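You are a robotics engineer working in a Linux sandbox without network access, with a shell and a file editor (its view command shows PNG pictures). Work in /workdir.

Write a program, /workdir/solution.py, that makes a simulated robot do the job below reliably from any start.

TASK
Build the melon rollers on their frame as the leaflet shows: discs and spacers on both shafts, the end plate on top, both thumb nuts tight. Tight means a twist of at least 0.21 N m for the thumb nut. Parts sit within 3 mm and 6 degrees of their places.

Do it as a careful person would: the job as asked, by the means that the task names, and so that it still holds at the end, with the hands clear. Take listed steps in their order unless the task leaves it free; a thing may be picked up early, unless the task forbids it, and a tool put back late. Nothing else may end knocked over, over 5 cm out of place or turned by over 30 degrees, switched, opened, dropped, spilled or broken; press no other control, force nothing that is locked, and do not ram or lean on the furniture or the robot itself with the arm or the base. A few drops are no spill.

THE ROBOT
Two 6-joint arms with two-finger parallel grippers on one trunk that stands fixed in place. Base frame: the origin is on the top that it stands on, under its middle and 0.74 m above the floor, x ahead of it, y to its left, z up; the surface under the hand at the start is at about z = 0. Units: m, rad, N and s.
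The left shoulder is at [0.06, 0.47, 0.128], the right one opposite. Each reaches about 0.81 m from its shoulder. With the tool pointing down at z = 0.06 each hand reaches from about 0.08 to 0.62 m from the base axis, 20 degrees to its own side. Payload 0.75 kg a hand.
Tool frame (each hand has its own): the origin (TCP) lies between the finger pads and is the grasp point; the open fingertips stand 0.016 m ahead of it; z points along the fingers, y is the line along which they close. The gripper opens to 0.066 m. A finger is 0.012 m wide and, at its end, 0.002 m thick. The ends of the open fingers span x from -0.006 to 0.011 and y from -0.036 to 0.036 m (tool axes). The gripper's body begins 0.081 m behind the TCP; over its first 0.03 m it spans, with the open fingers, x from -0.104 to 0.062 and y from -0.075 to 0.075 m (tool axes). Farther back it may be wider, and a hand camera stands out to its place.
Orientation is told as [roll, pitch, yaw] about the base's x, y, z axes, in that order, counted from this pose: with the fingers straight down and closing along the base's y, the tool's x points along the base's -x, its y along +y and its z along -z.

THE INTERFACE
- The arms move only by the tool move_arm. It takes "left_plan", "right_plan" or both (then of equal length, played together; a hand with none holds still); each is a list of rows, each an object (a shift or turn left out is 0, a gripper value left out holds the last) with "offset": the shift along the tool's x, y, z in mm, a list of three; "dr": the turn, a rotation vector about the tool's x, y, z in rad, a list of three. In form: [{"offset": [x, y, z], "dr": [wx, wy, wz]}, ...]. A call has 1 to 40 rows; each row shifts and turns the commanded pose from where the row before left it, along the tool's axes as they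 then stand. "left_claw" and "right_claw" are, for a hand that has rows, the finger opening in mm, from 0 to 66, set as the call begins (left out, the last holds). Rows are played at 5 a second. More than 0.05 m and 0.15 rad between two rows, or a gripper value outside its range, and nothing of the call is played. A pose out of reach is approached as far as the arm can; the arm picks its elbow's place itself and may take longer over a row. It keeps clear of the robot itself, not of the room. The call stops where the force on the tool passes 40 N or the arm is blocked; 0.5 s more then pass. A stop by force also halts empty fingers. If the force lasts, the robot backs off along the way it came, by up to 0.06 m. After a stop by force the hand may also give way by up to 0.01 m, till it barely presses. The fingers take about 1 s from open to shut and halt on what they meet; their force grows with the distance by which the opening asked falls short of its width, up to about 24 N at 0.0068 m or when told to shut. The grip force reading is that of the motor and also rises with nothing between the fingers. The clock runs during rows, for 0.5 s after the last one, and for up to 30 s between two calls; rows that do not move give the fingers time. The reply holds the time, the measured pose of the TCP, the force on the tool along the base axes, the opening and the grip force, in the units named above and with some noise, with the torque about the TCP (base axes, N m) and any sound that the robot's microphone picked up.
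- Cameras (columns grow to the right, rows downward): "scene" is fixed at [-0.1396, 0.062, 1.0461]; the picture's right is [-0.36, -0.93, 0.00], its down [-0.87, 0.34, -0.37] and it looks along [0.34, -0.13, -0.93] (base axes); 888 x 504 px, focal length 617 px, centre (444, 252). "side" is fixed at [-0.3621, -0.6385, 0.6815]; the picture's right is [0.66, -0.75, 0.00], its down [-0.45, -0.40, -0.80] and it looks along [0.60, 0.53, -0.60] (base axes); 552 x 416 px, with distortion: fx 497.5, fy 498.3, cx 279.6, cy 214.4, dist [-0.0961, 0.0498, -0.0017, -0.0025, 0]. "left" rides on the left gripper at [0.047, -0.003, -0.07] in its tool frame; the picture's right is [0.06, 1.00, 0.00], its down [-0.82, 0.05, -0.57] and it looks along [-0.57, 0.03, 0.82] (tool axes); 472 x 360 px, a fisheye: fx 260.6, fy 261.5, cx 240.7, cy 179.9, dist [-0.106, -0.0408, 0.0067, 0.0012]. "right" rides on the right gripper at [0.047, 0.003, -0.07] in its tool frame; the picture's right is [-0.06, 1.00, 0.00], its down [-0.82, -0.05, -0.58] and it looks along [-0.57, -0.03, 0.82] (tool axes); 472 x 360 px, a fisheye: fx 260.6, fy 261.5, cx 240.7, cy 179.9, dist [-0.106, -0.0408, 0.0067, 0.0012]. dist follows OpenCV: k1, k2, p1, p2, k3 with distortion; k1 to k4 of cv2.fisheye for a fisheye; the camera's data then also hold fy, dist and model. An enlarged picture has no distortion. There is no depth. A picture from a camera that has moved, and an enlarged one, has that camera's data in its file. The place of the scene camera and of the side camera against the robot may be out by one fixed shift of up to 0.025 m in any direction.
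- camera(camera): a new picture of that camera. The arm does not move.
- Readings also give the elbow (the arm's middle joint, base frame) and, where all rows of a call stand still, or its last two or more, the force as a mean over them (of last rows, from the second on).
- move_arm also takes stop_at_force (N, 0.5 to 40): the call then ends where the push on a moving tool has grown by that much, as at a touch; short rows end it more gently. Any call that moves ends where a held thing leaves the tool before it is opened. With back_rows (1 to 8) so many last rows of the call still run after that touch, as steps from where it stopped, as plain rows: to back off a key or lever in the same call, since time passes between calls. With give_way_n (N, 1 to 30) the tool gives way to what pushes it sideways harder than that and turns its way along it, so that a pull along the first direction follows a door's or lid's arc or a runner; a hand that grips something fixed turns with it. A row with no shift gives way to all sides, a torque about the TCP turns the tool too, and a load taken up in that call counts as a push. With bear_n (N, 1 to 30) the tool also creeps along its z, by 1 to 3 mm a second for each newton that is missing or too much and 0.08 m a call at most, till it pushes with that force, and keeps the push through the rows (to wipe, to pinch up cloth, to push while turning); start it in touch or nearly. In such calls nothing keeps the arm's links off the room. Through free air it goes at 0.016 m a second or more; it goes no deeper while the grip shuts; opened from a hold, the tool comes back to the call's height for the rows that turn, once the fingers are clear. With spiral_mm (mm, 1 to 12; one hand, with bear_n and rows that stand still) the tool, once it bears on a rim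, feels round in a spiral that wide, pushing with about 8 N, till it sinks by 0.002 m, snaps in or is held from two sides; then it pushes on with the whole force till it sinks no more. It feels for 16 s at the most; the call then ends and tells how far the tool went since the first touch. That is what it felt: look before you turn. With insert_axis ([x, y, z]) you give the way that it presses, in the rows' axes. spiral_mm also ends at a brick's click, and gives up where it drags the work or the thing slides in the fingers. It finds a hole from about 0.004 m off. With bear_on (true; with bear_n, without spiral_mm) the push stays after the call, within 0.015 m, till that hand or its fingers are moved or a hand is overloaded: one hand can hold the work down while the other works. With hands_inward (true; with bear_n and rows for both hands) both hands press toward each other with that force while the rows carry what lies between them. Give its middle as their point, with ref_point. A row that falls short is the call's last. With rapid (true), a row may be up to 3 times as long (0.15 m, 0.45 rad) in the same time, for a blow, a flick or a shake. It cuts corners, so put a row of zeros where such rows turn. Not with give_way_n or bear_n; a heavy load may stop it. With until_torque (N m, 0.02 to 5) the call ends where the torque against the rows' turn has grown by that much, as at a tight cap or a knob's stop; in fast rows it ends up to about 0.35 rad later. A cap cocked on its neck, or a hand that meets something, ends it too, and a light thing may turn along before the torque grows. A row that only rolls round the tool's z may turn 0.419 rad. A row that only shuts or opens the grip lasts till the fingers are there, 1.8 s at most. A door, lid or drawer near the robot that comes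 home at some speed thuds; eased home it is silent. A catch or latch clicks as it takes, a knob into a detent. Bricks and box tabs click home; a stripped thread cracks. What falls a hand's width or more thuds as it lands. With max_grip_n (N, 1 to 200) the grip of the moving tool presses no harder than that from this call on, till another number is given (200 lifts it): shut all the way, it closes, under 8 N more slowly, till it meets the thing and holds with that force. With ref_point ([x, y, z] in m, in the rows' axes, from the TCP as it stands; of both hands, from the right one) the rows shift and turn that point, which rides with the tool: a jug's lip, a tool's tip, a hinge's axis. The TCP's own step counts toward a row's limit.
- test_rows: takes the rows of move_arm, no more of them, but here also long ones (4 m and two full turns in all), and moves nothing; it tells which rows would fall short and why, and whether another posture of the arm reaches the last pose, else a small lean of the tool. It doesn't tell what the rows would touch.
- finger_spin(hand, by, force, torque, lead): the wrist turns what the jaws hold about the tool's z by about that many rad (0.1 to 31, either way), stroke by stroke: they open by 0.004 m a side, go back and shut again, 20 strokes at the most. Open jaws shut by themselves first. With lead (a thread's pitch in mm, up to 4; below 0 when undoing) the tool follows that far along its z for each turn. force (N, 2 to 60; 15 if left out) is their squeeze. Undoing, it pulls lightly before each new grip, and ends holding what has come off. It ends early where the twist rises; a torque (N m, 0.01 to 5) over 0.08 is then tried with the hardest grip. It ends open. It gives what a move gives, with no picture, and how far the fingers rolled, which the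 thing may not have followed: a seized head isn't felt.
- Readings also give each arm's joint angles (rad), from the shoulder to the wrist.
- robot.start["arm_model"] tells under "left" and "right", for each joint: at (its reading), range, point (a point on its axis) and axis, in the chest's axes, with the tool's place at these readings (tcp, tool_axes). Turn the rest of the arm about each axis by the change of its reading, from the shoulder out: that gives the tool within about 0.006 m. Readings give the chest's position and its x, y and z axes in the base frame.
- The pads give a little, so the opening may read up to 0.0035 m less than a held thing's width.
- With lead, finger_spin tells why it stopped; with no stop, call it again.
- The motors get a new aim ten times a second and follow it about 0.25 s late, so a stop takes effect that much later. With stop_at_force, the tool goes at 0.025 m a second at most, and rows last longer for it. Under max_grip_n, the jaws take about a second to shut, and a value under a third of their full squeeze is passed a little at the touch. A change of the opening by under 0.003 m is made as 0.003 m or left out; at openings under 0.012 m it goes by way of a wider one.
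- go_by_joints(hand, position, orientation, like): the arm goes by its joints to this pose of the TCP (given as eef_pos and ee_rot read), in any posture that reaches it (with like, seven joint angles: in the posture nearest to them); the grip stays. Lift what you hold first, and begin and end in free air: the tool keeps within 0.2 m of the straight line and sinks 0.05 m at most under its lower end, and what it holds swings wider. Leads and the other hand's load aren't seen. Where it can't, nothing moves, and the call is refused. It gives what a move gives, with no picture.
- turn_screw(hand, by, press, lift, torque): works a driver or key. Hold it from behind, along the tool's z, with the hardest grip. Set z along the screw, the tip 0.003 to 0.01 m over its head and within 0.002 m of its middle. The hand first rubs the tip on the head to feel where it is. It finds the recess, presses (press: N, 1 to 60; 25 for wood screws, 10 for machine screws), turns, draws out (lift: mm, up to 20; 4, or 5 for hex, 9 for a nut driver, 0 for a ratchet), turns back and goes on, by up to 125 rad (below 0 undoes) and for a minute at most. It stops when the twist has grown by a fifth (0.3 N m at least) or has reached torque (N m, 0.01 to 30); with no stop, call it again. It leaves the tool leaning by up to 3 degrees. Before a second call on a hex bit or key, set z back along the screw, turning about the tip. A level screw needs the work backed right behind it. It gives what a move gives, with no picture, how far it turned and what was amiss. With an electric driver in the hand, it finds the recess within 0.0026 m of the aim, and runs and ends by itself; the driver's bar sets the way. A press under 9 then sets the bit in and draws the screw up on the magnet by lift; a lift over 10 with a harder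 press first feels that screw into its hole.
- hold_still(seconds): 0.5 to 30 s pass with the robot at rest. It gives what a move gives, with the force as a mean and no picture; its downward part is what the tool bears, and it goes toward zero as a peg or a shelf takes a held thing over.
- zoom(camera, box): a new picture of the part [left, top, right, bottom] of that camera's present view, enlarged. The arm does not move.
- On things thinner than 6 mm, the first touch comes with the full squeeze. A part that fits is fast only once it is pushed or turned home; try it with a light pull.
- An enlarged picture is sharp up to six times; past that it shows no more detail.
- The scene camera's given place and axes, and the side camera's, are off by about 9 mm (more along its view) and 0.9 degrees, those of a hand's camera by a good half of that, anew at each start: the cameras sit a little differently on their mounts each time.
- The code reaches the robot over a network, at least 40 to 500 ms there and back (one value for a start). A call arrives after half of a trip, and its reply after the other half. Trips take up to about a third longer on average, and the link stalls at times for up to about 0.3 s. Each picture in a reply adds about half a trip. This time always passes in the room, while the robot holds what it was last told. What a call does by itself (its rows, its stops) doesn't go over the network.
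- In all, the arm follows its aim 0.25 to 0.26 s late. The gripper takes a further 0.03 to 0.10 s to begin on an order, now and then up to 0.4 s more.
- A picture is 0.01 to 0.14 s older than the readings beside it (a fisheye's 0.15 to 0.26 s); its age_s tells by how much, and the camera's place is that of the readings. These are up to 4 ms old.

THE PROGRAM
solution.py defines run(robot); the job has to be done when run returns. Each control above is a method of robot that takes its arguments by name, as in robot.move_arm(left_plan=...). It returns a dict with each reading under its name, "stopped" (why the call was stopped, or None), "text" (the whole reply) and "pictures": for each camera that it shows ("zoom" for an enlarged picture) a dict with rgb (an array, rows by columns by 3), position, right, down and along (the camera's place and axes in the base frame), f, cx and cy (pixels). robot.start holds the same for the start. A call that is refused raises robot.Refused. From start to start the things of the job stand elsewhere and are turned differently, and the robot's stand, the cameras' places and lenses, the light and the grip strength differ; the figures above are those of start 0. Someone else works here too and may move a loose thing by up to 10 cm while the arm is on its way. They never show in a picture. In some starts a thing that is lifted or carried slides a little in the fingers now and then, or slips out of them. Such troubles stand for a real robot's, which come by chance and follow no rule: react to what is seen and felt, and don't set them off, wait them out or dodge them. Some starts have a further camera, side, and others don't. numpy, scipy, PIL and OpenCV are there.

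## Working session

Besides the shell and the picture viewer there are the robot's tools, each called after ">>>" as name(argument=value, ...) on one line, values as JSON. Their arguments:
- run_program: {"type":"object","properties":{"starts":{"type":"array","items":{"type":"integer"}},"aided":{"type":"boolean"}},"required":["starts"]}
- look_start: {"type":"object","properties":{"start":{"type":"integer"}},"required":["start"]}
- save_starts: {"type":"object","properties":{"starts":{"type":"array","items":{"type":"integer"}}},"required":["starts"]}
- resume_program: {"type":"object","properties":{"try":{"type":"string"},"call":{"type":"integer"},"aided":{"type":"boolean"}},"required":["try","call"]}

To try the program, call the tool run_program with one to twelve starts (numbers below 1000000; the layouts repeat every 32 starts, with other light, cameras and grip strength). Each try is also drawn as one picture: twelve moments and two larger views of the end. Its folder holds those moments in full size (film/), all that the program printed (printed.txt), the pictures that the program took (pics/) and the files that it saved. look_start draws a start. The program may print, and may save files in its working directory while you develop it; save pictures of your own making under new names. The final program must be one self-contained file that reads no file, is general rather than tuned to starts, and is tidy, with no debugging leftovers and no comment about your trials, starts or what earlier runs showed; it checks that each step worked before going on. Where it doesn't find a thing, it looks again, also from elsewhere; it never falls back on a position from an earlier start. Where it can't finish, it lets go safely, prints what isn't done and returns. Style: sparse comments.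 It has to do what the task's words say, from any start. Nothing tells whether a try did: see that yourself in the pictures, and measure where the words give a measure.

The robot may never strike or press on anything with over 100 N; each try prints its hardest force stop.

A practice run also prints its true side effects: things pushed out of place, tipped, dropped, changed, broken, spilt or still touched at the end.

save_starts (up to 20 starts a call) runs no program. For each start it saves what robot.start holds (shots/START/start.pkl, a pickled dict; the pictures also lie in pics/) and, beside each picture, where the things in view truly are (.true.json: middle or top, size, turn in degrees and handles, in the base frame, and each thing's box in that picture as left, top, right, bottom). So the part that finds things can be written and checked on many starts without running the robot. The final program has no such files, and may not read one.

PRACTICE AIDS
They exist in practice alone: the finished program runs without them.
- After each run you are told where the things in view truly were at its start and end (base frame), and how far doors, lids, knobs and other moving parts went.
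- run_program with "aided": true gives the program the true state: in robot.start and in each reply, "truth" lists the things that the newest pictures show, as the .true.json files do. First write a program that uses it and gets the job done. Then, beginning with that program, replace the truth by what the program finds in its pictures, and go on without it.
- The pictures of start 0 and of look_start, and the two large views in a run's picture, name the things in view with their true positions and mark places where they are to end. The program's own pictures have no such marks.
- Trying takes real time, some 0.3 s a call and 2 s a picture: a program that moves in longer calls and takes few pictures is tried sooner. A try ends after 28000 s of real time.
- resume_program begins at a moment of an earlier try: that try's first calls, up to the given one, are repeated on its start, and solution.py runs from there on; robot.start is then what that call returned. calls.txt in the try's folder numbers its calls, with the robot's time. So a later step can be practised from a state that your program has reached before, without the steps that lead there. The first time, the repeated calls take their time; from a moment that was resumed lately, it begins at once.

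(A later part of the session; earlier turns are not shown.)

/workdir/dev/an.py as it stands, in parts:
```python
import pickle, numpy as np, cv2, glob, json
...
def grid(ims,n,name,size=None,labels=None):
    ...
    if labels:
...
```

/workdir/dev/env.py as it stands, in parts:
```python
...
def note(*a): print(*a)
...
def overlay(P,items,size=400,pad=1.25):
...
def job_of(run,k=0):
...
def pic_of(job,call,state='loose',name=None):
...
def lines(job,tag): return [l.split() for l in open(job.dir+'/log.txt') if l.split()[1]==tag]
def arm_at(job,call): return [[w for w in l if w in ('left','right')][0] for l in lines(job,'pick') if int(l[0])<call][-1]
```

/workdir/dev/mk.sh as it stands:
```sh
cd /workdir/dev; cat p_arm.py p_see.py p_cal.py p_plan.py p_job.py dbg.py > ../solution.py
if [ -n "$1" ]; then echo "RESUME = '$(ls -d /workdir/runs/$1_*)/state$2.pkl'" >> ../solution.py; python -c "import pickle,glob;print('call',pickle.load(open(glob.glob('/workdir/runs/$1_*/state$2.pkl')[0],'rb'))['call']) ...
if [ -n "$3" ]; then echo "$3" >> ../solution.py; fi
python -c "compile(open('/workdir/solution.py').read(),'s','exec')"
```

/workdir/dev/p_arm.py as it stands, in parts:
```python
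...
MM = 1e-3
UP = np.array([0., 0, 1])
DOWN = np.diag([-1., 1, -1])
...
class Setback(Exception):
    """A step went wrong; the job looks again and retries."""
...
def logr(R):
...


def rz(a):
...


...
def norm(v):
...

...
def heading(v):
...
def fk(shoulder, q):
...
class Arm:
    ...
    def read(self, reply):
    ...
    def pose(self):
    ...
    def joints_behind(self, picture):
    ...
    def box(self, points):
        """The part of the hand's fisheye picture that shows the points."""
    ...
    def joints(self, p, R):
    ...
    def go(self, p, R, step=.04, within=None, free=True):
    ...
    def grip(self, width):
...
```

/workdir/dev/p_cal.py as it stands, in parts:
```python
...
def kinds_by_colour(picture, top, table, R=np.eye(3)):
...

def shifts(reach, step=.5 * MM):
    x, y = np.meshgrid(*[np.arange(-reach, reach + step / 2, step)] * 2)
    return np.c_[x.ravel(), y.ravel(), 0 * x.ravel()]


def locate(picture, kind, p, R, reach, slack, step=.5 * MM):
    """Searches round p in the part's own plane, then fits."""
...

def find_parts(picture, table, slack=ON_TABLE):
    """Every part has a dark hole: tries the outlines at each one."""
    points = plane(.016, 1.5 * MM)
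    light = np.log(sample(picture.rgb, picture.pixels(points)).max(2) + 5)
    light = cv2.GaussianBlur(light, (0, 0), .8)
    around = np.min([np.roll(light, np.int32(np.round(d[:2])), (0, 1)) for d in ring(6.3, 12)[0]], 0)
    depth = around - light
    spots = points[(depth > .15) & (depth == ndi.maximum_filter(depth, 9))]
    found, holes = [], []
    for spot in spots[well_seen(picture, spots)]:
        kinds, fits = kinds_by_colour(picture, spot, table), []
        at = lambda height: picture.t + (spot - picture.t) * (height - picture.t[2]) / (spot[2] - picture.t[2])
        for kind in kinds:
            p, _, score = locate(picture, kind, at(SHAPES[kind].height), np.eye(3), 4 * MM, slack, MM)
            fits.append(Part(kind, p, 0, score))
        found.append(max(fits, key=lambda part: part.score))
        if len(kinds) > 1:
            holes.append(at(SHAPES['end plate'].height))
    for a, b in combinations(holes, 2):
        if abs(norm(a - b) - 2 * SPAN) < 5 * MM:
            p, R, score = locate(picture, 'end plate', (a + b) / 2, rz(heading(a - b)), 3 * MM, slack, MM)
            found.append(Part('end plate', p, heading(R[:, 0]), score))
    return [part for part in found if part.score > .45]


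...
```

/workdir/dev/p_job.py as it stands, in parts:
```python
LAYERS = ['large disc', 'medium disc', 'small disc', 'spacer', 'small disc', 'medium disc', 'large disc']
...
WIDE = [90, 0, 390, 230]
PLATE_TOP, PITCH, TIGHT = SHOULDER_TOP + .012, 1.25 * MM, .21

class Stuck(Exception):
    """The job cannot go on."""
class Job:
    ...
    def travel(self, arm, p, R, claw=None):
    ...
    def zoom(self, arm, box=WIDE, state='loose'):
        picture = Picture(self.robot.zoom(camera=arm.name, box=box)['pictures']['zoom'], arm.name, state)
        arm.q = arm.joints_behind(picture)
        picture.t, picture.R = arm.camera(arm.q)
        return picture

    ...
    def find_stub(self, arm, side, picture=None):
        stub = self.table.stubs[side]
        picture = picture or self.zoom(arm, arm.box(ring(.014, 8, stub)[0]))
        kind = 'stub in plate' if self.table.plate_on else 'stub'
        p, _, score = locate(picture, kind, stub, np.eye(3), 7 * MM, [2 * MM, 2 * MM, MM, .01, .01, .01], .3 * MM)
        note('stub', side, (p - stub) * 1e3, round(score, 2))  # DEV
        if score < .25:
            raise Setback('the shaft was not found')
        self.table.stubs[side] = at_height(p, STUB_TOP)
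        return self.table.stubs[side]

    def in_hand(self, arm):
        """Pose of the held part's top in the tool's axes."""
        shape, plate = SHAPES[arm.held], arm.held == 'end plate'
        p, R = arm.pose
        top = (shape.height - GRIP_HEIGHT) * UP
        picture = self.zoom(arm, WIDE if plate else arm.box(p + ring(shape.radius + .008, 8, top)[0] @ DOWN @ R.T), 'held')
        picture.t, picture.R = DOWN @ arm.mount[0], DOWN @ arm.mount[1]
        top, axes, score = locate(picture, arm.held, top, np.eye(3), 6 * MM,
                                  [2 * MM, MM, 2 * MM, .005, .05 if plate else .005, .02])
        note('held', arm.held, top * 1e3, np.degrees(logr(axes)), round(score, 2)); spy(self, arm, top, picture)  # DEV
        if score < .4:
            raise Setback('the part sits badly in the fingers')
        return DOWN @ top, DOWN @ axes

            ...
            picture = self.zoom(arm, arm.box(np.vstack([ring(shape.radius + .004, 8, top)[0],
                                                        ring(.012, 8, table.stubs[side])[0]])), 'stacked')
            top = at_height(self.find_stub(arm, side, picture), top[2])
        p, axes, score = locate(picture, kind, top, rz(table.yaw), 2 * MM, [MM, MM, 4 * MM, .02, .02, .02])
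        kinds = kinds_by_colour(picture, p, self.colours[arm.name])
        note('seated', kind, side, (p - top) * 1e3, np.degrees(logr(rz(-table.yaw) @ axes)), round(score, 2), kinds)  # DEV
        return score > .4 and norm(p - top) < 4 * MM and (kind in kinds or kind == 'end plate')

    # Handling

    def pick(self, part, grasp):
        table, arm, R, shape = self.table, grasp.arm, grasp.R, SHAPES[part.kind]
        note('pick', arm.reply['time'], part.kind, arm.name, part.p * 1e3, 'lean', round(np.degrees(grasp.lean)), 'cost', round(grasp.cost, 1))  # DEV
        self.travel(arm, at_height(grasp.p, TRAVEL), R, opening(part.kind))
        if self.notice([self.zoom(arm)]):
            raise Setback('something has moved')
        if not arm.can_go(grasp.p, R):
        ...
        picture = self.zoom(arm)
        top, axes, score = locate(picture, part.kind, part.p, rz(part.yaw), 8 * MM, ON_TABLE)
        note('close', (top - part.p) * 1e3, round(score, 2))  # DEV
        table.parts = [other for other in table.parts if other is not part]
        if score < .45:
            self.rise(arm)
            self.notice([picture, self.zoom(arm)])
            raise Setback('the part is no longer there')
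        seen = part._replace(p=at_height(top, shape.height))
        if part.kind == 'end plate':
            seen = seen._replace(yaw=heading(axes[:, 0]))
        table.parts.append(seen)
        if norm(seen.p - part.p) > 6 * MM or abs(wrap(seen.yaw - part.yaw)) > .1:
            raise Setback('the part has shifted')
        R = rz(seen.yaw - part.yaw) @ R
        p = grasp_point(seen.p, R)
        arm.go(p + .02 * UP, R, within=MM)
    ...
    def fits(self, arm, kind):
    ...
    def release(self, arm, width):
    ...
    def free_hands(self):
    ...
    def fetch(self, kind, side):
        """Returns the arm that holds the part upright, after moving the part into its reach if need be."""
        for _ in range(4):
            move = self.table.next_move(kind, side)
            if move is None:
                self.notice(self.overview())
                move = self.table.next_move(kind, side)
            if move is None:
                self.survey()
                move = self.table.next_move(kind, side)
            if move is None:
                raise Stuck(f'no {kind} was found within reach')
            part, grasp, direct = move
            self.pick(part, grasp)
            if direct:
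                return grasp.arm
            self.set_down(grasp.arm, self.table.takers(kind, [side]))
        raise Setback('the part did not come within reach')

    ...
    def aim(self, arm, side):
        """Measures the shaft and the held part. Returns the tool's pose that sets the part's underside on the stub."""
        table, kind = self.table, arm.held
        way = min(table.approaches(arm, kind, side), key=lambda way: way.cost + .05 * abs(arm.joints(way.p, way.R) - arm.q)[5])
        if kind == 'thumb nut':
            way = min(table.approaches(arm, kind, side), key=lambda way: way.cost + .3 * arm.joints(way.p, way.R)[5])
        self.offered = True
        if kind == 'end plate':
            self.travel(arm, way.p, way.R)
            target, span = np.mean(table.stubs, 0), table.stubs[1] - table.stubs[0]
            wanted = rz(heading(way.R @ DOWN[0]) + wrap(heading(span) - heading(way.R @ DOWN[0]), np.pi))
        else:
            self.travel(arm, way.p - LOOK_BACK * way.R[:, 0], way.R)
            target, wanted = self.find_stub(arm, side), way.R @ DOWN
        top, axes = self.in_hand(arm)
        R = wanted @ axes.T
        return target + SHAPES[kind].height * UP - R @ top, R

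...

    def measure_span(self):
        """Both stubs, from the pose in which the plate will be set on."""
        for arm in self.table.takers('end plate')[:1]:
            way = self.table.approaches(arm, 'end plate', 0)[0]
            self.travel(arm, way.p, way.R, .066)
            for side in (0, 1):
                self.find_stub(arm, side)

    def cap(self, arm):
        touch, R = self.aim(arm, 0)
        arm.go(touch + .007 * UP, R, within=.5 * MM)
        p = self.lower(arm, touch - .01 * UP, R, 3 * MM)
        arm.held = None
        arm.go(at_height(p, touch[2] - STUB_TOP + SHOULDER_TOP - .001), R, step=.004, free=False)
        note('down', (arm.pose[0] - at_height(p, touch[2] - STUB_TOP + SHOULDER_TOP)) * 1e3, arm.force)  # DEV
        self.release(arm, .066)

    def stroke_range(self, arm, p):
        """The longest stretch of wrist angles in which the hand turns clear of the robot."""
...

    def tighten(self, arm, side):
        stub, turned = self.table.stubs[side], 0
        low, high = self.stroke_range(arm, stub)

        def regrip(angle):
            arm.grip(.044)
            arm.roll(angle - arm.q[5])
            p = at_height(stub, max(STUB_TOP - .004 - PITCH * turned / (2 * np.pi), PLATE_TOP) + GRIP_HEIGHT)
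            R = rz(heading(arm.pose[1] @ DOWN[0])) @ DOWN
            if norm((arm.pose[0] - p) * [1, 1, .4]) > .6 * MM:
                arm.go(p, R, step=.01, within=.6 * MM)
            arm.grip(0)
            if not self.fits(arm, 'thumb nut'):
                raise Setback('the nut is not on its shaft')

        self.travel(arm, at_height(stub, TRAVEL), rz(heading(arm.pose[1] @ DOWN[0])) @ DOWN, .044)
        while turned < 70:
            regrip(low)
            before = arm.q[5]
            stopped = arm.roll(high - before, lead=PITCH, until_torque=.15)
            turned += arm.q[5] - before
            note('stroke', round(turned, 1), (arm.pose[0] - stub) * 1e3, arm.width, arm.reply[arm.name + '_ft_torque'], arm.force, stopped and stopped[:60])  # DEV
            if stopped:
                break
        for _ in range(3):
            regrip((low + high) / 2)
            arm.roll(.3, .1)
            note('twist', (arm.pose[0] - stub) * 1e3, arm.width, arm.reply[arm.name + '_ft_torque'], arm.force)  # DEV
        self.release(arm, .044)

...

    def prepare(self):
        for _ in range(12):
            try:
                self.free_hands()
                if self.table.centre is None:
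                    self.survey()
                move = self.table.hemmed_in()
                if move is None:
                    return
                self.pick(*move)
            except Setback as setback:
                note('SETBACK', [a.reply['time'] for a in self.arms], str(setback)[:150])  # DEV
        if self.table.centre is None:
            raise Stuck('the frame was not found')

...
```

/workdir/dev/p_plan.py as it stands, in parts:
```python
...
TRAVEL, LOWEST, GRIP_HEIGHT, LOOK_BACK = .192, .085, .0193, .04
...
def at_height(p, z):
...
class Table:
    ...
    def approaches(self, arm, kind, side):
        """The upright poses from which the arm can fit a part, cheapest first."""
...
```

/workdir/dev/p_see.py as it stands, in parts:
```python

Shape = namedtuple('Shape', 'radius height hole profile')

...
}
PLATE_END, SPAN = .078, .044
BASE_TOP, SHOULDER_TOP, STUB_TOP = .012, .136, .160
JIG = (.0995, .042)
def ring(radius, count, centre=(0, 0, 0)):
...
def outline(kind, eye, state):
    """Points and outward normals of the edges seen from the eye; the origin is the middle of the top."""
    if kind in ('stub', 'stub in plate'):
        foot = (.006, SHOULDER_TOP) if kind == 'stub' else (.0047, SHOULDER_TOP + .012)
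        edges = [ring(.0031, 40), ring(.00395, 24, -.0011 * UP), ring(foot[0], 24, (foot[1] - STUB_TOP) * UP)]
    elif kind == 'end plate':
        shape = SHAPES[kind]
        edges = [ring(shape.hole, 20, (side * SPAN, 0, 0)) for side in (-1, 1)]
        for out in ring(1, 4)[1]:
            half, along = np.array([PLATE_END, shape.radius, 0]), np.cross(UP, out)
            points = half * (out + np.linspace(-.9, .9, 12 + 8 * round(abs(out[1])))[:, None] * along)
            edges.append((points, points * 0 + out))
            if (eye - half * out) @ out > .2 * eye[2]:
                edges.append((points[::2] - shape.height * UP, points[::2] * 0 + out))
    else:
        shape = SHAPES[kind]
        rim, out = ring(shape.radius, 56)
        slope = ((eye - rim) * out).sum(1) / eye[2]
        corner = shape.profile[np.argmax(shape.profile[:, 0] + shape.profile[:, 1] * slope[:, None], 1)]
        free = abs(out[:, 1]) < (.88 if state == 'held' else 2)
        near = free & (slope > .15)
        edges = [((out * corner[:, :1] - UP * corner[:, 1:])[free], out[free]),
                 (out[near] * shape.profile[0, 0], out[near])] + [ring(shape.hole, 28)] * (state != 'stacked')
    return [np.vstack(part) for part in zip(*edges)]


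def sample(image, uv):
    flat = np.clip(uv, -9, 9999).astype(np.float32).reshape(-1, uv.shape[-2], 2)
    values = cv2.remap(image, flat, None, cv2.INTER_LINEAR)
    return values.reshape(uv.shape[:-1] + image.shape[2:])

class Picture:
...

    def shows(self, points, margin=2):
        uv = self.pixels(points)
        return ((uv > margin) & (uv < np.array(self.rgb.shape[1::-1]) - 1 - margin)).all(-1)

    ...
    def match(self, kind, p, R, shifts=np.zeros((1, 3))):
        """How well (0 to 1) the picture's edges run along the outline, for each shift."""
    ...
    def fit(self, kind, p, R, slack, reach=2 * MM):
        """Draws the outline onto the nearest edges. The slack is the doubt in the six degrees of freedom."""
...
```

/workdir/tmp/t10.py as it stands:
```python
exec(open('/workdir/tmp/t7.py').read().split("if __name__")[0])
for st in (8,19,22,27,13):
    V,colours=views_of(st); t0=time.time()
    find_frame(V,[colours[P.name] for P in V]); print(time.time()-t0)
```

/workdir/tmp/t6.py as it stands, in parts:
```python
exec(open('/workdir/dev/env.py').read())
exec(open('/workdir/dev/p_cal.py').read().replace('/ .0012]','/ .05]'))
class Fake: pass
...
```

View /workdir/tmp/a.png

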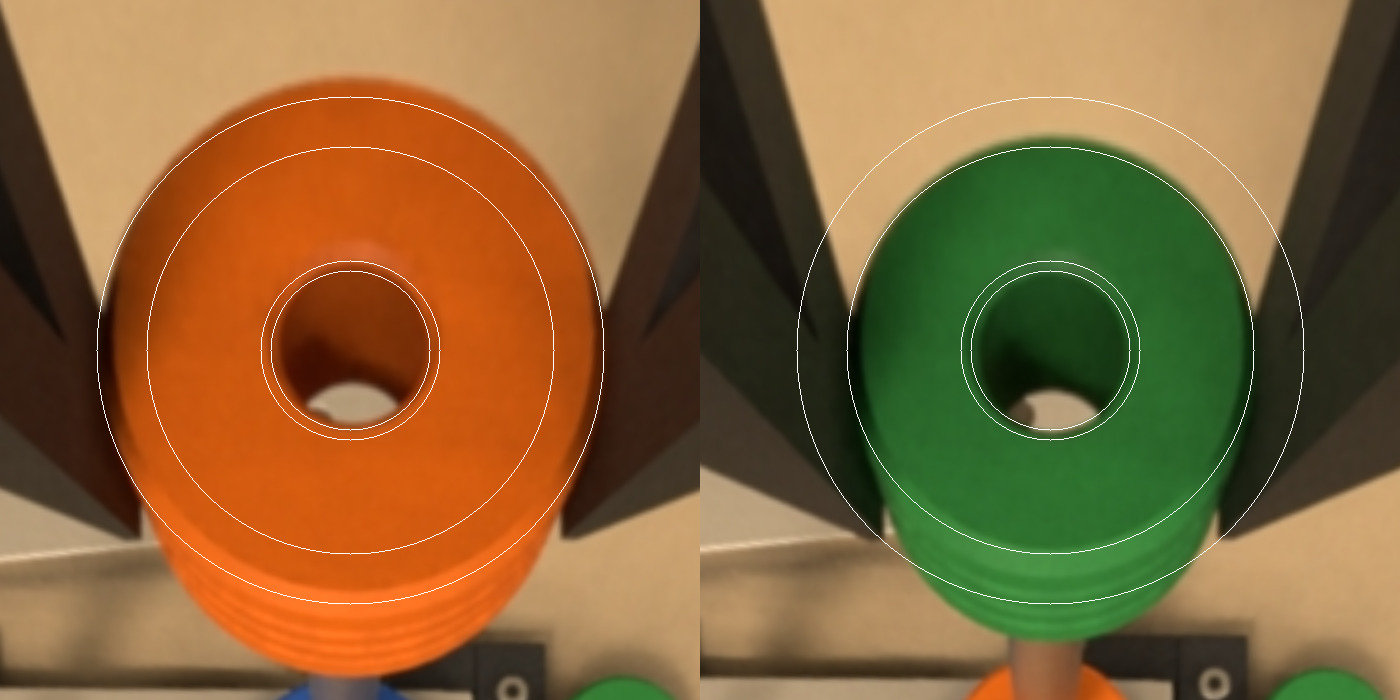

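```bash
cd /workdir; python - <<'E'
s=open('dev/p_see.py').read()
a=s.index("Shape = namedtuple"); b=s.index("PLATE_END, SPAN")
s=s[:a]+'''Shape = namedtuple('Shape', 'radius height hole chamfer profile')


def round_shape(*sizes):
    """Sizes in mm; the profile holds the (radius, depth) corners that can form the silhouette."""
    return Shape(*(np.array(size) * MM for size in sizes))


def disc_shape(r):
    return round_shape(r, 17, 6.35, 1, [(r - 1.6, 0), (r, 2.1), (r, 14.7), (r - 1.6, 17)])


SHAPES = {
    'large disc': disc_shape(26), 'medium disc': disc_shape(22), 'small disc': disc_shape(18),
    'spacer': round_shape(13, 20, 6.7, 0, [(12.5, 0), (13, .5), (13, 19.5), (12.5, 20)]),
    'thumb nut': round_shape(15, 17, 4.2, 0, [(14, 0), (14.8, 1.5), (14.8, 11)]),
    'end plate': round_shape(28, 12, 4.7, 0, [(28, 0), (28, 12)]),
}
SQUASH = np.array([1.02, .945, 1])
'''+s[b:]
s=s.replace('''                 (out[near] * shape.profile[0, 0], out[near])] + [ring(shape.hole, 28)] * (state != 'stacked')
''','''                 (out[near] * shape.profile[0, 0], out[near])]
        if state != 'stacked':
            edges.append(ring(shape.hole, 28, -shape.chamfer * UP))
        if state == 'held' and 'disc' in kind:
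            bore, out = ring(shape.hole, 56, (shape.chamfer - shape.height) * UP)
            edges.append((bore[out[:, 0] > .8], out[out[:, 0] > .8]))
            edges = [(points * SQUASH, out) for points, out in edges]
''')
s=s.replace('''    def shows(self''','''    def at_level(self, p, z):
        """The point at this height that is seen where p is."""
        return self.t + (p - self.t) * (z - self.t[2]) / (p[2] - self.t[2])

    def shows(self''')
open('dev/p_see.py','w').write(s)
E
cat > tmp/t13.py <<'E'
exec(open('/workdir/dev/env.py').read())
job=job_of(sys.argv[1]); ims=[]
for l in lines(job,'held')[:12]:
    kind=l[2]+' '+l[3] if l[2]!='spacer' else 'spacer'
    P=pic_of(job,int(l[0]),'held',arm_at(job,int(l[0]))); a=P.arm; P.t,P.R=DOWN@a.mount[0],DOWN@a.mount[1]
    res=[]
    for sx in np.arange(1,1.06,.01):
      for sy in np.arange(.91,.981,.01):
        SQUASH=np.array([sx,sy,1]); top,ax=(SHAPES[kind].height-GRIP_HEIGHT)*UP,np.eye(3)
        top,ax,sc=locate(P,kind,top,ax,4*MM,[3*MM,2*MM,3*MM,.02,.03,.02])
        top,ax,sc=P.fit(kind,top,ax,[3*MM,2*MM,3*MM,.02,.03,.02],MM); res.append((sc,sx,sy,top,ax))
    res.sort(key=lambda r:-r[0]); sc,sx,sy,top,ax=res[0]; SQUASH=np.array([sx,sy,1])
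    print(l[0],kind,a.name,top*1e3,np.degrees(logr(ax)),[(round(float(r[0]),2),round(float(r[1]),2),round(float(r[2]),2)) for r in res[:4]]); ims.append(overlay(P,[(kind,top,ax)],440,1.15))
grid(ims[:6],3,'tmp/a.png')
E
python tmp/t13.py 018; grep " at \| grip " runs/018_start0/log.txt | cut -c1-40 | paste - -
```

```text
90 large disc right [ 1.26 -0.29 -4.31] [ 0.25  2.89 -0.03] [(0.94, 1.01, 0.95), (0.93, 1.02, 0.95), (0.93, 1.03, 0.96), (0.93, 1.04, 0.96)]
126 large disc left [ 0.93  0.07 -1.85] [ 0.03 -0.27  0.03] [(0.93, 1.0, 0.94), (0.92, 1.01, 0.94), (0.92, 1.02, 0.95), (0.92, 1.01, 0.95)]
157 medium disc right [-0.22 -0.35 -1.63] [-0.08  0.16 -0.44] [(0.93, 1.0, 0.93), (0.93, 1.01, 0.94), (0.92, 1.02, 0.94), (0.92, 1.01, 0.93)]
185 medium disc left [ 1.87 -0.08 -3.72] [ 0.08  0.2  -0.48] [(0.88, 1.01, 0.94), (0.88, 1.02, 0.95), (0.88, 1.0, 0.93), (0.87, 1.03, 0.95)]
207 medium disc left [ 1.75  0.01 -1.74] [-0.03 -0.05 -0.21] [(0.9, 1.01, 0.94), (0.9, 1.0, 0.93), (0.89, 1.02, 0.95), (0.89, 1.0, 0.94)]
241 small disc right [ 2.45 -0.3  -4.31] [-0.27  1.02 -0.94] [(0.88, 1.04, 0.94), (0.88, 1.02, 0.93), (0.87, 1.01, 0.92), (0.86, 1.03, 0.93)]
271 small disc left [ 3.45  0.19 -1.25] [0.45 0.48 0.47] [(0.87, 1.04, 0.94), (0.87, 1.0, 0.92), (0.87, 1.03, 0.93), (0.87, 1.02, 0.93)]
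304 small disc right [ 1.61 -0.26 -4.32] [-0.21  1.13 -0.09] [(0.91, 1.04, 0.94), (0.91, 1.02, 0.93), (0.91, 1.01, 0.92), (0.91, 1.03, 0.93)]
360 small disc right [ 0.84 -0.37 -1.39] [-0.17  0.3  -0.61] [(0.9, 1.02, 0.93), (0.9, 1.04, 0.94), (0.9, 1.03, 0.94), (0.9, 1.03, 0.93)]
67 at [0.1 0.9 0.5] [ 4.3  7.  -0.2]	68 grip 0.0557 23.6
85 at [-0.  -0.2  0.6] [-0.9  5.  -0.7]	86 grip 0.0463 23.0
121 at [-0.2 -0.3  0.1] [ 0.   0.7 -1.1]	122 grip 0.0477 22.7
152 at [0.2 0.2 0. ] [ 0.1 -2.1  2.3]	153 grip 0.0388 22.6
180 at [-0.1  0.3  1.5] [ 1.6 -4.9  0.5]	181 grip 0.0393 23.8
202 at [ 0.7 -0.5 -1.2] [ 1.5 -5.8  0.5]	203 grip 0.0394 22.7
236 at [-0.6 -0.5  0.8] [-3.9 -2.  -0.1]	237 grip 0.0319 23.8
266 at [-0.3  0.2 -1.7] [ 6.8 -7.   0.1]	267 grip 0.0312 24.0
299 at [-0.2  0.1  0.6] [-1.3  0.7 -3.4]	300 grip 0.0319 23.2
330 at [-0.6  0.6  1. ] [ 1.4 -1.  -2. ]	331 grip 0.0315 23.5
355 at [-0.   0.8 -1.4] [ 5.9  6.5 -2.6]	356 grip 0.0314 23.9
```

View /workdir/tmp/a.png

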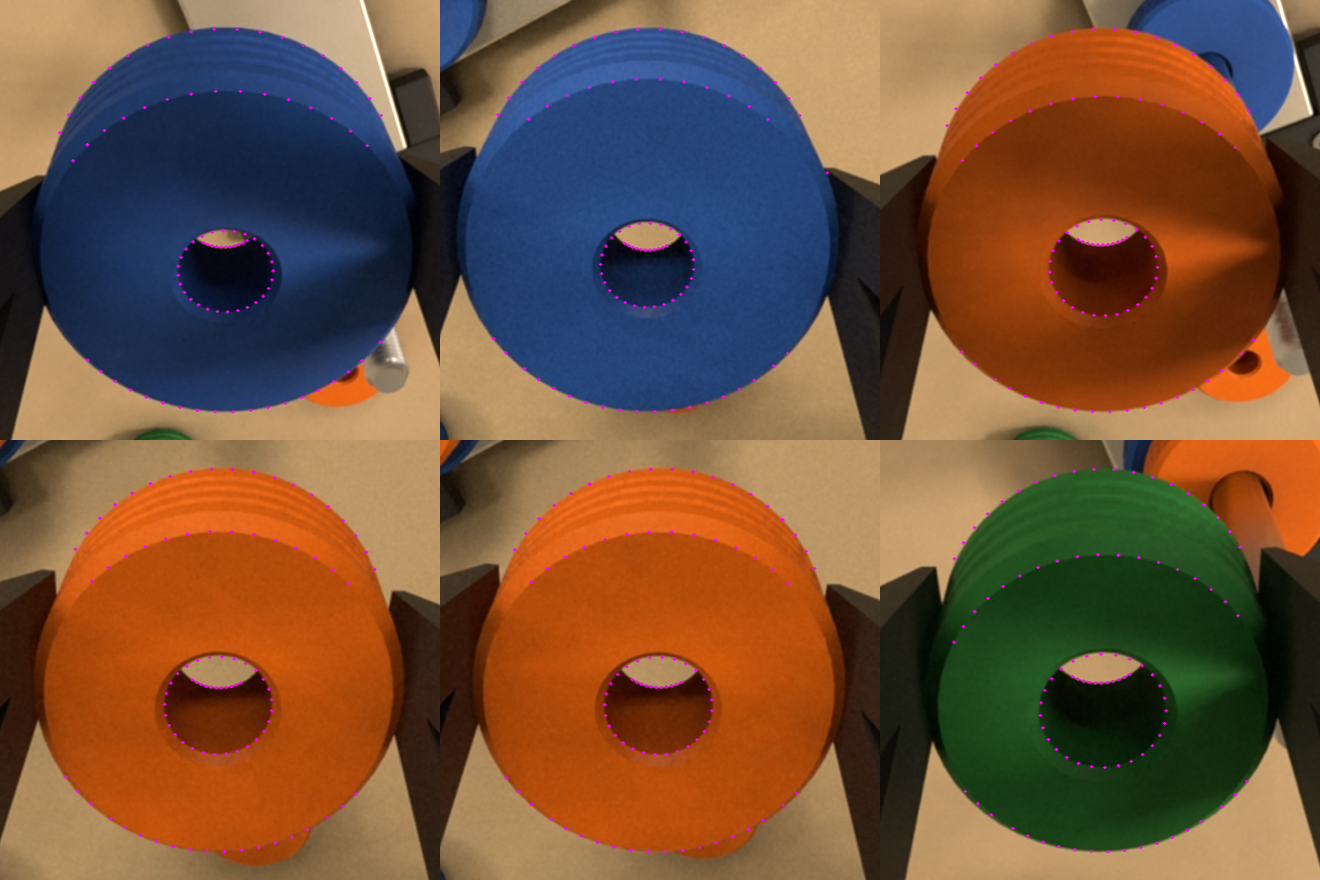

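```bash
cd /workdir; python - <<'E'
s=open('dev/p_see.py').read()
s=s.replace("SQUASH = np.array([1.02, .945, 1])\n","SQUASH = np.array([.3, -1.38, 0]) * MM\n")
s=s.replace("(points * SQUASH, out)","(points * (1 + SQUASH / shape.radius), out)")
open('dev/p_see.py','w').write(s)
E
cat > tmp/t16.py <<'E'
exec(open('/workdir/dev/env.py').read())
job=job_of(sys.argv[1],-1); ims=[]
for l in lines(job,'stub')[:12]:
    P=pic_of(job,int(l[0]),'loose',arm_at(job,int(l[0]))); stub=job.table.stubs[int(l[2])]
    p, ax, sc = locate(P, 'stub', stub, np.eye(3), 7 * MM, [2 * MM, 2 * MM, MM, .01, .01, .01], .3 * MM)
    print(l[0],P.camera,l[2],(p-stub)*1e3,(P.at_level(p,STUB_TOP)-stub)*1e3,round(sc,2),P.f); ims.append(overlay(P,[('stub',p,ax)],340,1.5))
grid(ims,4,'tmp/a.png')
E
python tmp/t16.py 018
```

```text
89 right 0 [-1.19 -0.3   2.4 ] [-1.09 -0.13  0.  ] 0.37 1332.5
107 right 0 [ 0.01  0.05 -2.36] [-0.16 -0.44  0.  ] 0.69 1088.3
125 left 1 [-0.66  0.22 -4.19] [-0.9  0.3  0. ] 0.66 1259.7
144 left 1 [-0.35  0.36 -3.67] [-0.9   0.58  0.  ] 0.78 1106.7
156 right 0 [-0.19 -1.13  3.38] [-0.12 -0.83 -0.  ] 0.48 1358.0
170 right 0 [ 0.5   0.29 -2.29] [ 0.35 -0.17  0.  ] 0.76 1166.0
184 left 1 [-0.48  0.49 -1.03] [-0.54  0.52  0.  ] 0.71 1312.5
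194 left 1 [-0.01  0.17 -2.9 ] [-0.51  0.41  0.  ] 0.74 1212.9
206 left 1 [-0.41  0.59 -1.52] [-0.53  0.6  -0.  ] 0.68 1321.3
223 left 1 [-0.    0.   -1.98] [-0.34  0.15  0.  ] 0.76 1203.6
240 right 0 [ 0.03 -0.88  1.54] [ 0.07 -0.77  0.  ] 0.6 1344.0
257 right 0 [ 0.01  0.02 -2.35] [-0.19 -0.43  0.  ] 0.76 1235.9
```

View /workdir/tmp/a.png

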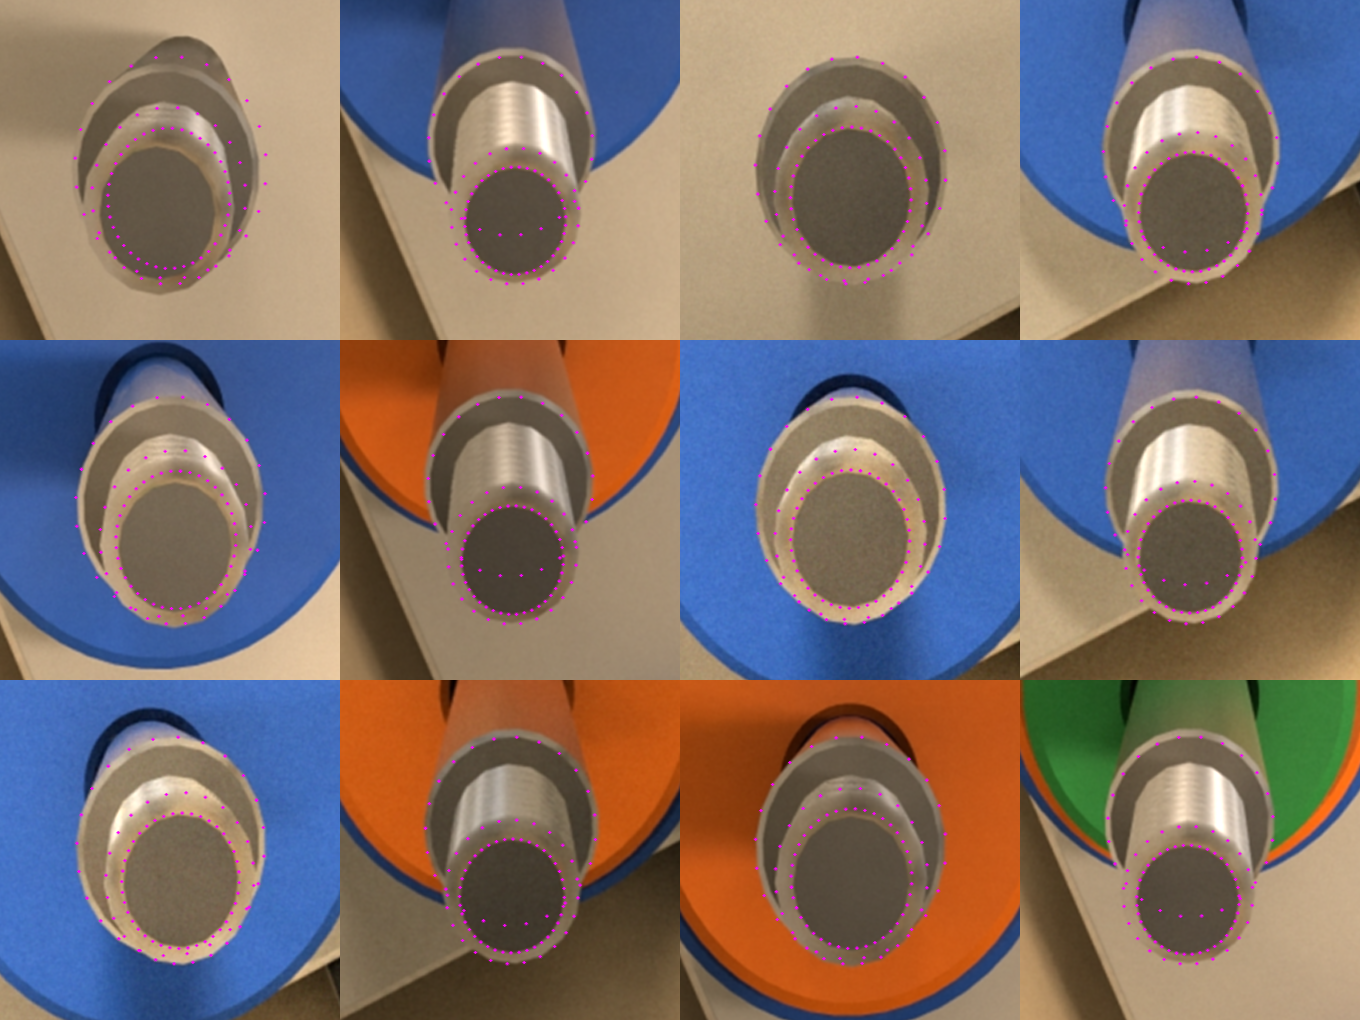

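```bash
cd /workdir; python - <<'E'
s=open('dev/p_see.py').read()
a=s.index("    if kind in ('stub'"); b=s.index("    elif kind == 'end plate'")
s=s[:a]+'''    if kind in ('stub', 'stub in plate'):
        radius, depth = (.006, STUB_TOP - SHOULDER_TOP + .0004) if kind == 'stub' else (.0047, STUB_TOP - PLATE_TOP)
        foot, out = ring(radius, 32, -depth * UP)
        shown = norm((foot + (eye - foot) * depth / (eye[2] + depth))[:, :2]) > .0042
        edges = [ring(STUB_R, 40), (foot[shown], out[shown])]
'''+s[b:]
s=s.replace("BASE_TOP, SHOULDER_TOP, STUB_TOP = .012, .136, .160","BASE_TOP, SHOULDER_TOP, PLATE_TOP, STUB_TOP = .012, .136, .148, .160\nSTUB_R=.003")
open('dev/p_see.py','w').write(s)
s=open('dev/p_job.py').read()
s=s.replace("PLATE_TOP, PITCH, TIGHT = SHOULDER_TOP + .012, 1.25 * MM, .21","PITCH, TIGHT = 1.25 * MM, .21")
open('dev/p_job.py','w').write(s)
s=open('dev/p_cal.py').read()
a=s.index("def shifts("); b=s.index("def find_parts")
s=s[:a]+'''def locate(picture, kind, p, R, reach, slack):
    """Searches round p in the part's own plane, then fits."""
    step = np.clip(1.5 * ((p - picture.t) @ picture.R[:, 2]) / picture.f, reach / 50, MM)
    x, y = np.meshgrid(*[np.arange(-reach, reach + step / 2, step)] * 2)
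    grid = np.c_[x.ravel(), y.ravel()] @ R.T[:2]
    return picture.fit(kind, p + grid[picture.match(kind, p, R, grid).argmax()], R, slack,
                       .4 * MM if 'stub' in kind else 2 * MM)


'''+s[b:]
s=s.replace("4 * MM, slack, MM)","4 * MM, slack)").replace("3 * MM, slack, MM)","3 * MM, slack)")
s=s.replace("""        at = lambda height: picture.t + (spot - picture.t) * (height - picture.t[2]) / (spot[2] - picture.t[2])
""","").replace("at(SHAPES[kind].height)","picture.at_level(spot, SHAPES[kind].height)").replace("at(SHAPES['end plate'].height)","picture.at_level(spot, SHAPES['end plate'].height)")
open('dev/p_cal.py','w').write(s)
E
cat > tmp/t16.py <<'E'
exec(open('/workdir/dev/env.py').read())
job=job_of(sys.argv[1],-1); ims=[]
for l in lines(job,'stub')[:20]:
    P=pic_of(job,int(l[0]),'loose',arm_at(job,int(l[0]))); stub=job.table.stubs[int(l[2])]; r=[]
    for STUB_R in (.0029,.00295,.003,.00305,.0031):
        t0=time.time(); p, ax, sc = locate(P, 'stub', stub, np.eye(3), 7 * MM, [2 * MM, 2 * MM, .05*MM, .002, .002, .002]); r.append(round(float(sc),2))
        if STUB_R==.003: pp=p; ims.append(overlay(P,[('stub',p,ax)],270,1.5))
    print(l[0],P.camera,l[2],(pp-stub)*1e3,r,round(time.time()-t0,2))
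grid(ims[:10],5,'tmp/a.png')
E
python tmp/t16.py 018
```

```text
89 right 0 [-0.29  0.24  0.  ] [0.69, 0.89, 0.9, 0.81, 0.78] 0.04
107 right 0 [-0.16 -0.43  0.  ] [0.83, 0.94, 0.95, 0.92, 0.8] 0.04
125 left 1 [-0.76  0.23 -0.  ] [0.7, 0.57, 0.46, 0.44, 0.46] 0.04
144 left 1 [-0.8   0.58 -0.  ] [0.82, 0.8, 0.8, 0.65, 0.61] 0.04
156 right 0 [ 0.04 -0.53  0.  ] [0.68, 0.9, 0.92, 0.82, 0.76] 0.04
170 right 0 [ 0.34 -0.14  0.  ] [0.78, 0.93, 0.94, 0.91, 0.77] 0.04
184 left 1 [-0.5   0.53 -0.  ] [0.72, 0.88, 0.88, 0.67, 0.63] 0.04
194 left 1 [-0.44  0.41 -0.  ] [0.83, 0.89, 0.89, 0.78, 0.64] 0.04
206 left 1 [-0.5   0.63 -0.  ] [0.77, 0.89, 0.88, 0.67, 0.65] 0.04
223 left 1 [-0.31  0.15  0.  ] [0.72, 0.9, 0.94, 0.92, 0.8] 0.04
240 right 0 [ 0.15 -0.59  0.  ] [0.69, 0.91, 0.94, 0.84, 0.76] 0.04
257 right 0 [-0.19 -0.41  0.  ] [0.75, 0.92, 0.93, 0.9, 0.78] 0.04
270 left 1 [-0.16  0.88 -0.  ] [0.69, 0.88, 0.92, 0.84, 0.66] 0.04
289 left 1 [-0.65  0.06 -0.  ] [0.75, 0.75, 0.71, 0.6, 0.62] 0.04
303 right 1 [1.9 2.  0. ] [0.7, 0.91, 0.93, 0.88, 0.77] 0.04
321 right 1 [1.75 2.28 0.  ] [0.74, 0.93, 0.95, 0.92, 0.76] 0.04
359 right 1 [ 1.87  2.47 -0.  ] [0.72, 0.93, 0.95, 0.83, 0.76] 0.04
377 right 1 [1.72 1.88 0.  ] [0.77, 0.94, 0.95, 0.91, 0.76] 0.04
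```

View /workdir/tmp/a.png

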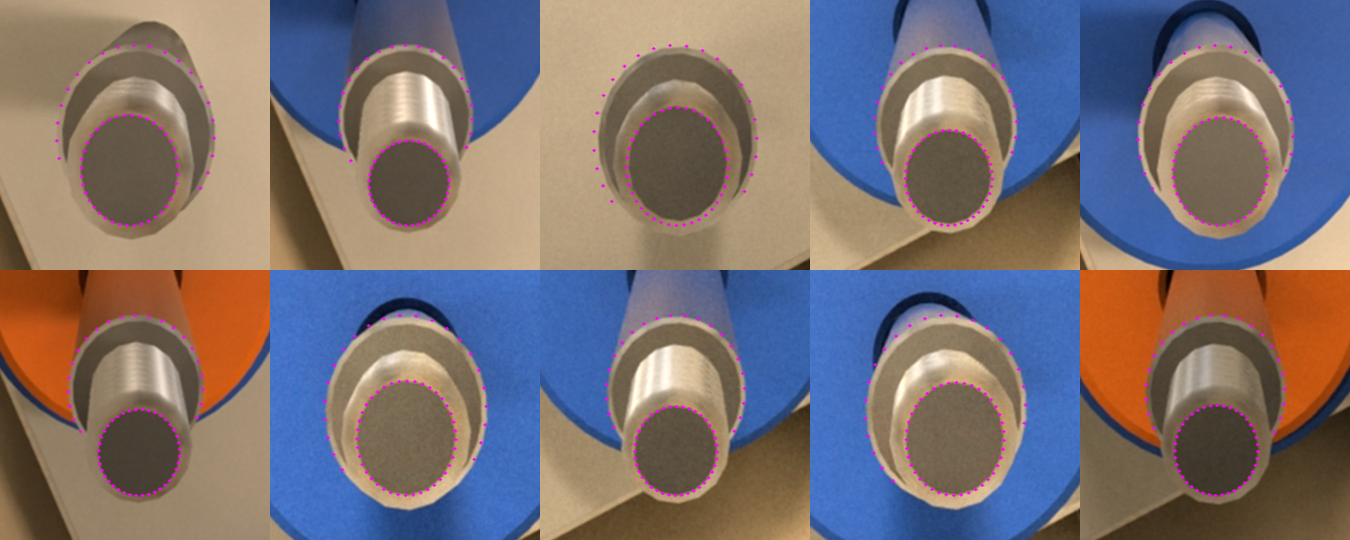

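```bash
cd /workdir; python - <<'E'
s=open('dev/p_see.py').read()
s=s.replace("\nSTUB_R=.003","").replace("ring(STUB_R, 40)","ring(.00297, 40)")
open('dev/p_see.py','w').write(s)
s=open('dev/p_job.py').read()
s=s.replace("[2 * MM, 2 * MM, MM, .01, .01, .01], .3 * MM)","[2 * MM, 2 * MM, MM, .003, .003, .003])")
s=s.replace("        if score < .25:\n","        if score < .35:\n")
s=s.replace('''        arm.q = arm.joints_behind(picture)
''','''        creep = fk(arm.shoulder, arm.joints_behind(picture))[0] - fk(arm.shoulder, arm.q)[0]; note('creep', creep * 1e3) if norm(creep) > .0006 else 0  # DEV
        arm.q = arm.joints_behind(picture)
''')
a=s.index("        top, axes, score = locate(picture, arm.held"); b=s.index("    # Handling")
s=s[:a]+'''        slack = [2 * MM, MM, 2 * MM, .01, .05 if plate or 'disc' in arm.held else .02, .02]
        top, axes, score = locate(picture, arm.held, top, np.eye(3), 6 * MM, slack)
        top, axes, score = picture.fit(arm.held, top, axes, slack, MM)
        note('held', arm.held, top * 1e3, np.degrees(logr(axes)), round(score, 2))  # DEV
        if score < .5 or axes[2, 2] < np.cos(.12):
            raise Setback('the part has slid in the fingers')
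        return DOWN @ top, DOWN @ axes

    def inspect(self, kind, side):
        """The arm that looked and the middle of the part's top, if the part is seen to be on its shaft."""
        table, shape = self.table, SHAPES[kind]
        way = min((way for arm in self.arms for way in table.approaches(arm, kind, side)),
                  key=lambda way: way.cost + abs(way.arm.joints(way.p, way.R) - way.arm.q).sum())
        arm, top = way.arm, at_height(way.p, table.stacks[side] + shape.height)
        if kind == 'end plate':
            self.travel(arm, way.p + .02 * UP, way.R, .066)
            picture, top = self.zoom(arm), at_height(top, PLATE_TOP)
        elif kind == 'thumb nut':
            self.travel(arm, way.p + .008 * UP, way.R, .044)
            top = at_height(top, PLATE_TOP + shape.height + .004)
            picture = self.zoom(arm, arm.box(ring(.028, 8, top)[0]))
        else:
            self.travel(arm, way.p - .7 * LOOK_BACK * way.R[:, 0], way.R)
            view = np.vstack([ring(shape.radius + .004, 8, top)[0], ring(.012, 8, table.stubs[side])[0]])
            picture = self.zoom(arm, arm.box(view), 'stacked')
            top = at_height(self.find_stub(arm, side, picture), top[2])
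        slack = [2 * MM, 2 * MM, 4 * MM, .02, .02, .02]
        p, axes, score = max((locate(picture, kind, top + z * UP, rz(table.yaw), 3 * MM, slack)
                              for z in (-4 * MM, 0, 4 * MM)), key=lambda fit: fit[2])
        kinds = kinds_by_colour(picture, p, self.colours[arm.name]) + ['end plate']
        note('seated', kind, side, (p - top) * 1e3, np.degrees(logr(rz(-table.yaw) @ axes)), round(score, 2), kinds[:-1])  # DEV
        return (arm, p) if score > .4 and norm((p - top) * [1.5, 1.5, 1]) < 8 * MM and kind in kinds else None

'''+s[b:]
s=s.replace("seen = part._replace(p=at_height(top, shape.height))","seen = part._replace(p=picture.at_level(top, shape.height))")
s=s.replace('''            part, grasp, direct = move
''','''            part, grasp, direct = move
            if direct and kind == 'end plate':
                self.measure_span(grasp.arm)
''')
a=s.index("    def measure_span"); b=s.index("    def cap(")
s=s[:a]+'''    def measure_span(self, arm):
        """Finds both stubs from the pose in which the plate will be set on."""
        way = self.table.approaches(arm, 'end plate', 0)[0]
        self.travel(arm, way.p, way.R, .066)
        for side in (0, 1):
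            self.find_stub(arm, side)

'''+s[b:]
a=s.index("        way = min(table.approaches(arm, kind, side), key=lambda way: way.cost + .05"); b=s.index("        self.offered = True")
s=s[:a]+'''        ways = table.approaches(arm, kind, side)
        # A nut starts with the wrist wound back, so that it can be turned at once.
        roll = {'thumb nut': -1.5, 'end plate': arm.joints(ways[0].p, ways[0].R)[5]}.get(kind, arm.q[5])
        way = min(ways, key=lambda way: way.cost + .15 * abs(arm.joints(way.p, way.R)[5] - roll))
'''+s[b:]
a=s.index("    def tighten("); b=s.index("    def prepare(")
s=s[:a]+'''    def tighten(self, arm, top):
        """Runs the nut down in long strokes, then twists it until the fingers slip."""
        low, high = self.stroke_range(arm, top)
        seat, turned, drag = PLATE_TOP + SHAPES['thumb nut'].height, 0, []

        def regrip(angle):
            arm.grip(.044)
            arm.roll(angle - arm.q[5])
            p = at_height(top, max(top[2] - PITCH * turned / (2 * np.pi), seat) + .002)
            if norm((arm.pose[0] - p) * [1, 1, .4]) > .6 * MM:
                arm.go(p, rz(heading(arm.pose[1] @ DOWN[0])) @ DOWN, step=.01, within=.6 * MM)
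            arm.grip(0)
            if not self.fits(arm, 'thumb nut'):
                raise Setback('the nut is not on its shaft')

        while turned < 70:
            regrip(low)
            before = arm.q[5]
            stopped = arm.roll(high - before, lead=PITCH, until_torque=.15)
            turned += arm.q[5] - before
            note('stroke', round(turned, 1), (arm.pose[0] - top) * 1e3, arm.width, arm.reply[arm.name + '_ft_torque'][2], arm.force, stopped and stopped[:60])  # DEV
            if stopped:
                break
        for _ in range(3):
            regrip((low + high) / 2)
            note('before', arm.reply[arm.name + '_ft_torque'][2])  # DEV
            arm.roll(.3, .1)
            note('twist', (arm.pose[0] - top) * 1e3, arm.width, arm.reply[arm.name + '_ft_torque'][2], arm.reply[arm.name + '_grasp_force'], arm.force)  # DEV
        self.release(arm, .044)

    def add(self, kind, side):
        table = self.table
        self.offered = False
        for _ in range(10):
            try:
                self.free_hands()
                seen = self.offered and self.inspect(kind, side)
                if seen:
                    if kind == 'thumb nut':
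                        self.tighten(*seen)
                        self.inspect(kind, side)  # DEV
                    table.plate_on |= kind == 'end plate'
                    table.stacks[side] += SHAPES[kind].height * (kind in LAYERS)
                    return
                self.offered = False
                arm = self.fetch(kind, side)
                {'end plate': self.cap, 'thumb nut': self.start_nut}.get(kind, self.thread)(arm, side)
            except Setback as setback:
                note('SETBACK', [a.reply['time'] for a in self.arms], str(setback)[:150])  # DEV
        raise Stuck(f'the {kind} would not go on')

'''+s[b:]
s=s.replace("def cap(self, arm):\n        touch, R = self.aim(arm, 0)","def cap(self, arm, side):\n        touch, R = self.aim(arm, side)")
open('dev/p_job.py','w').write(s)
E
bash dev/mk.sh; python tmp/t10.py 2>&1 | tail -2
```

```text
frame 0.78197485 [ 0.28 -0.1   0.01] 90.0
3.039808750152588
```

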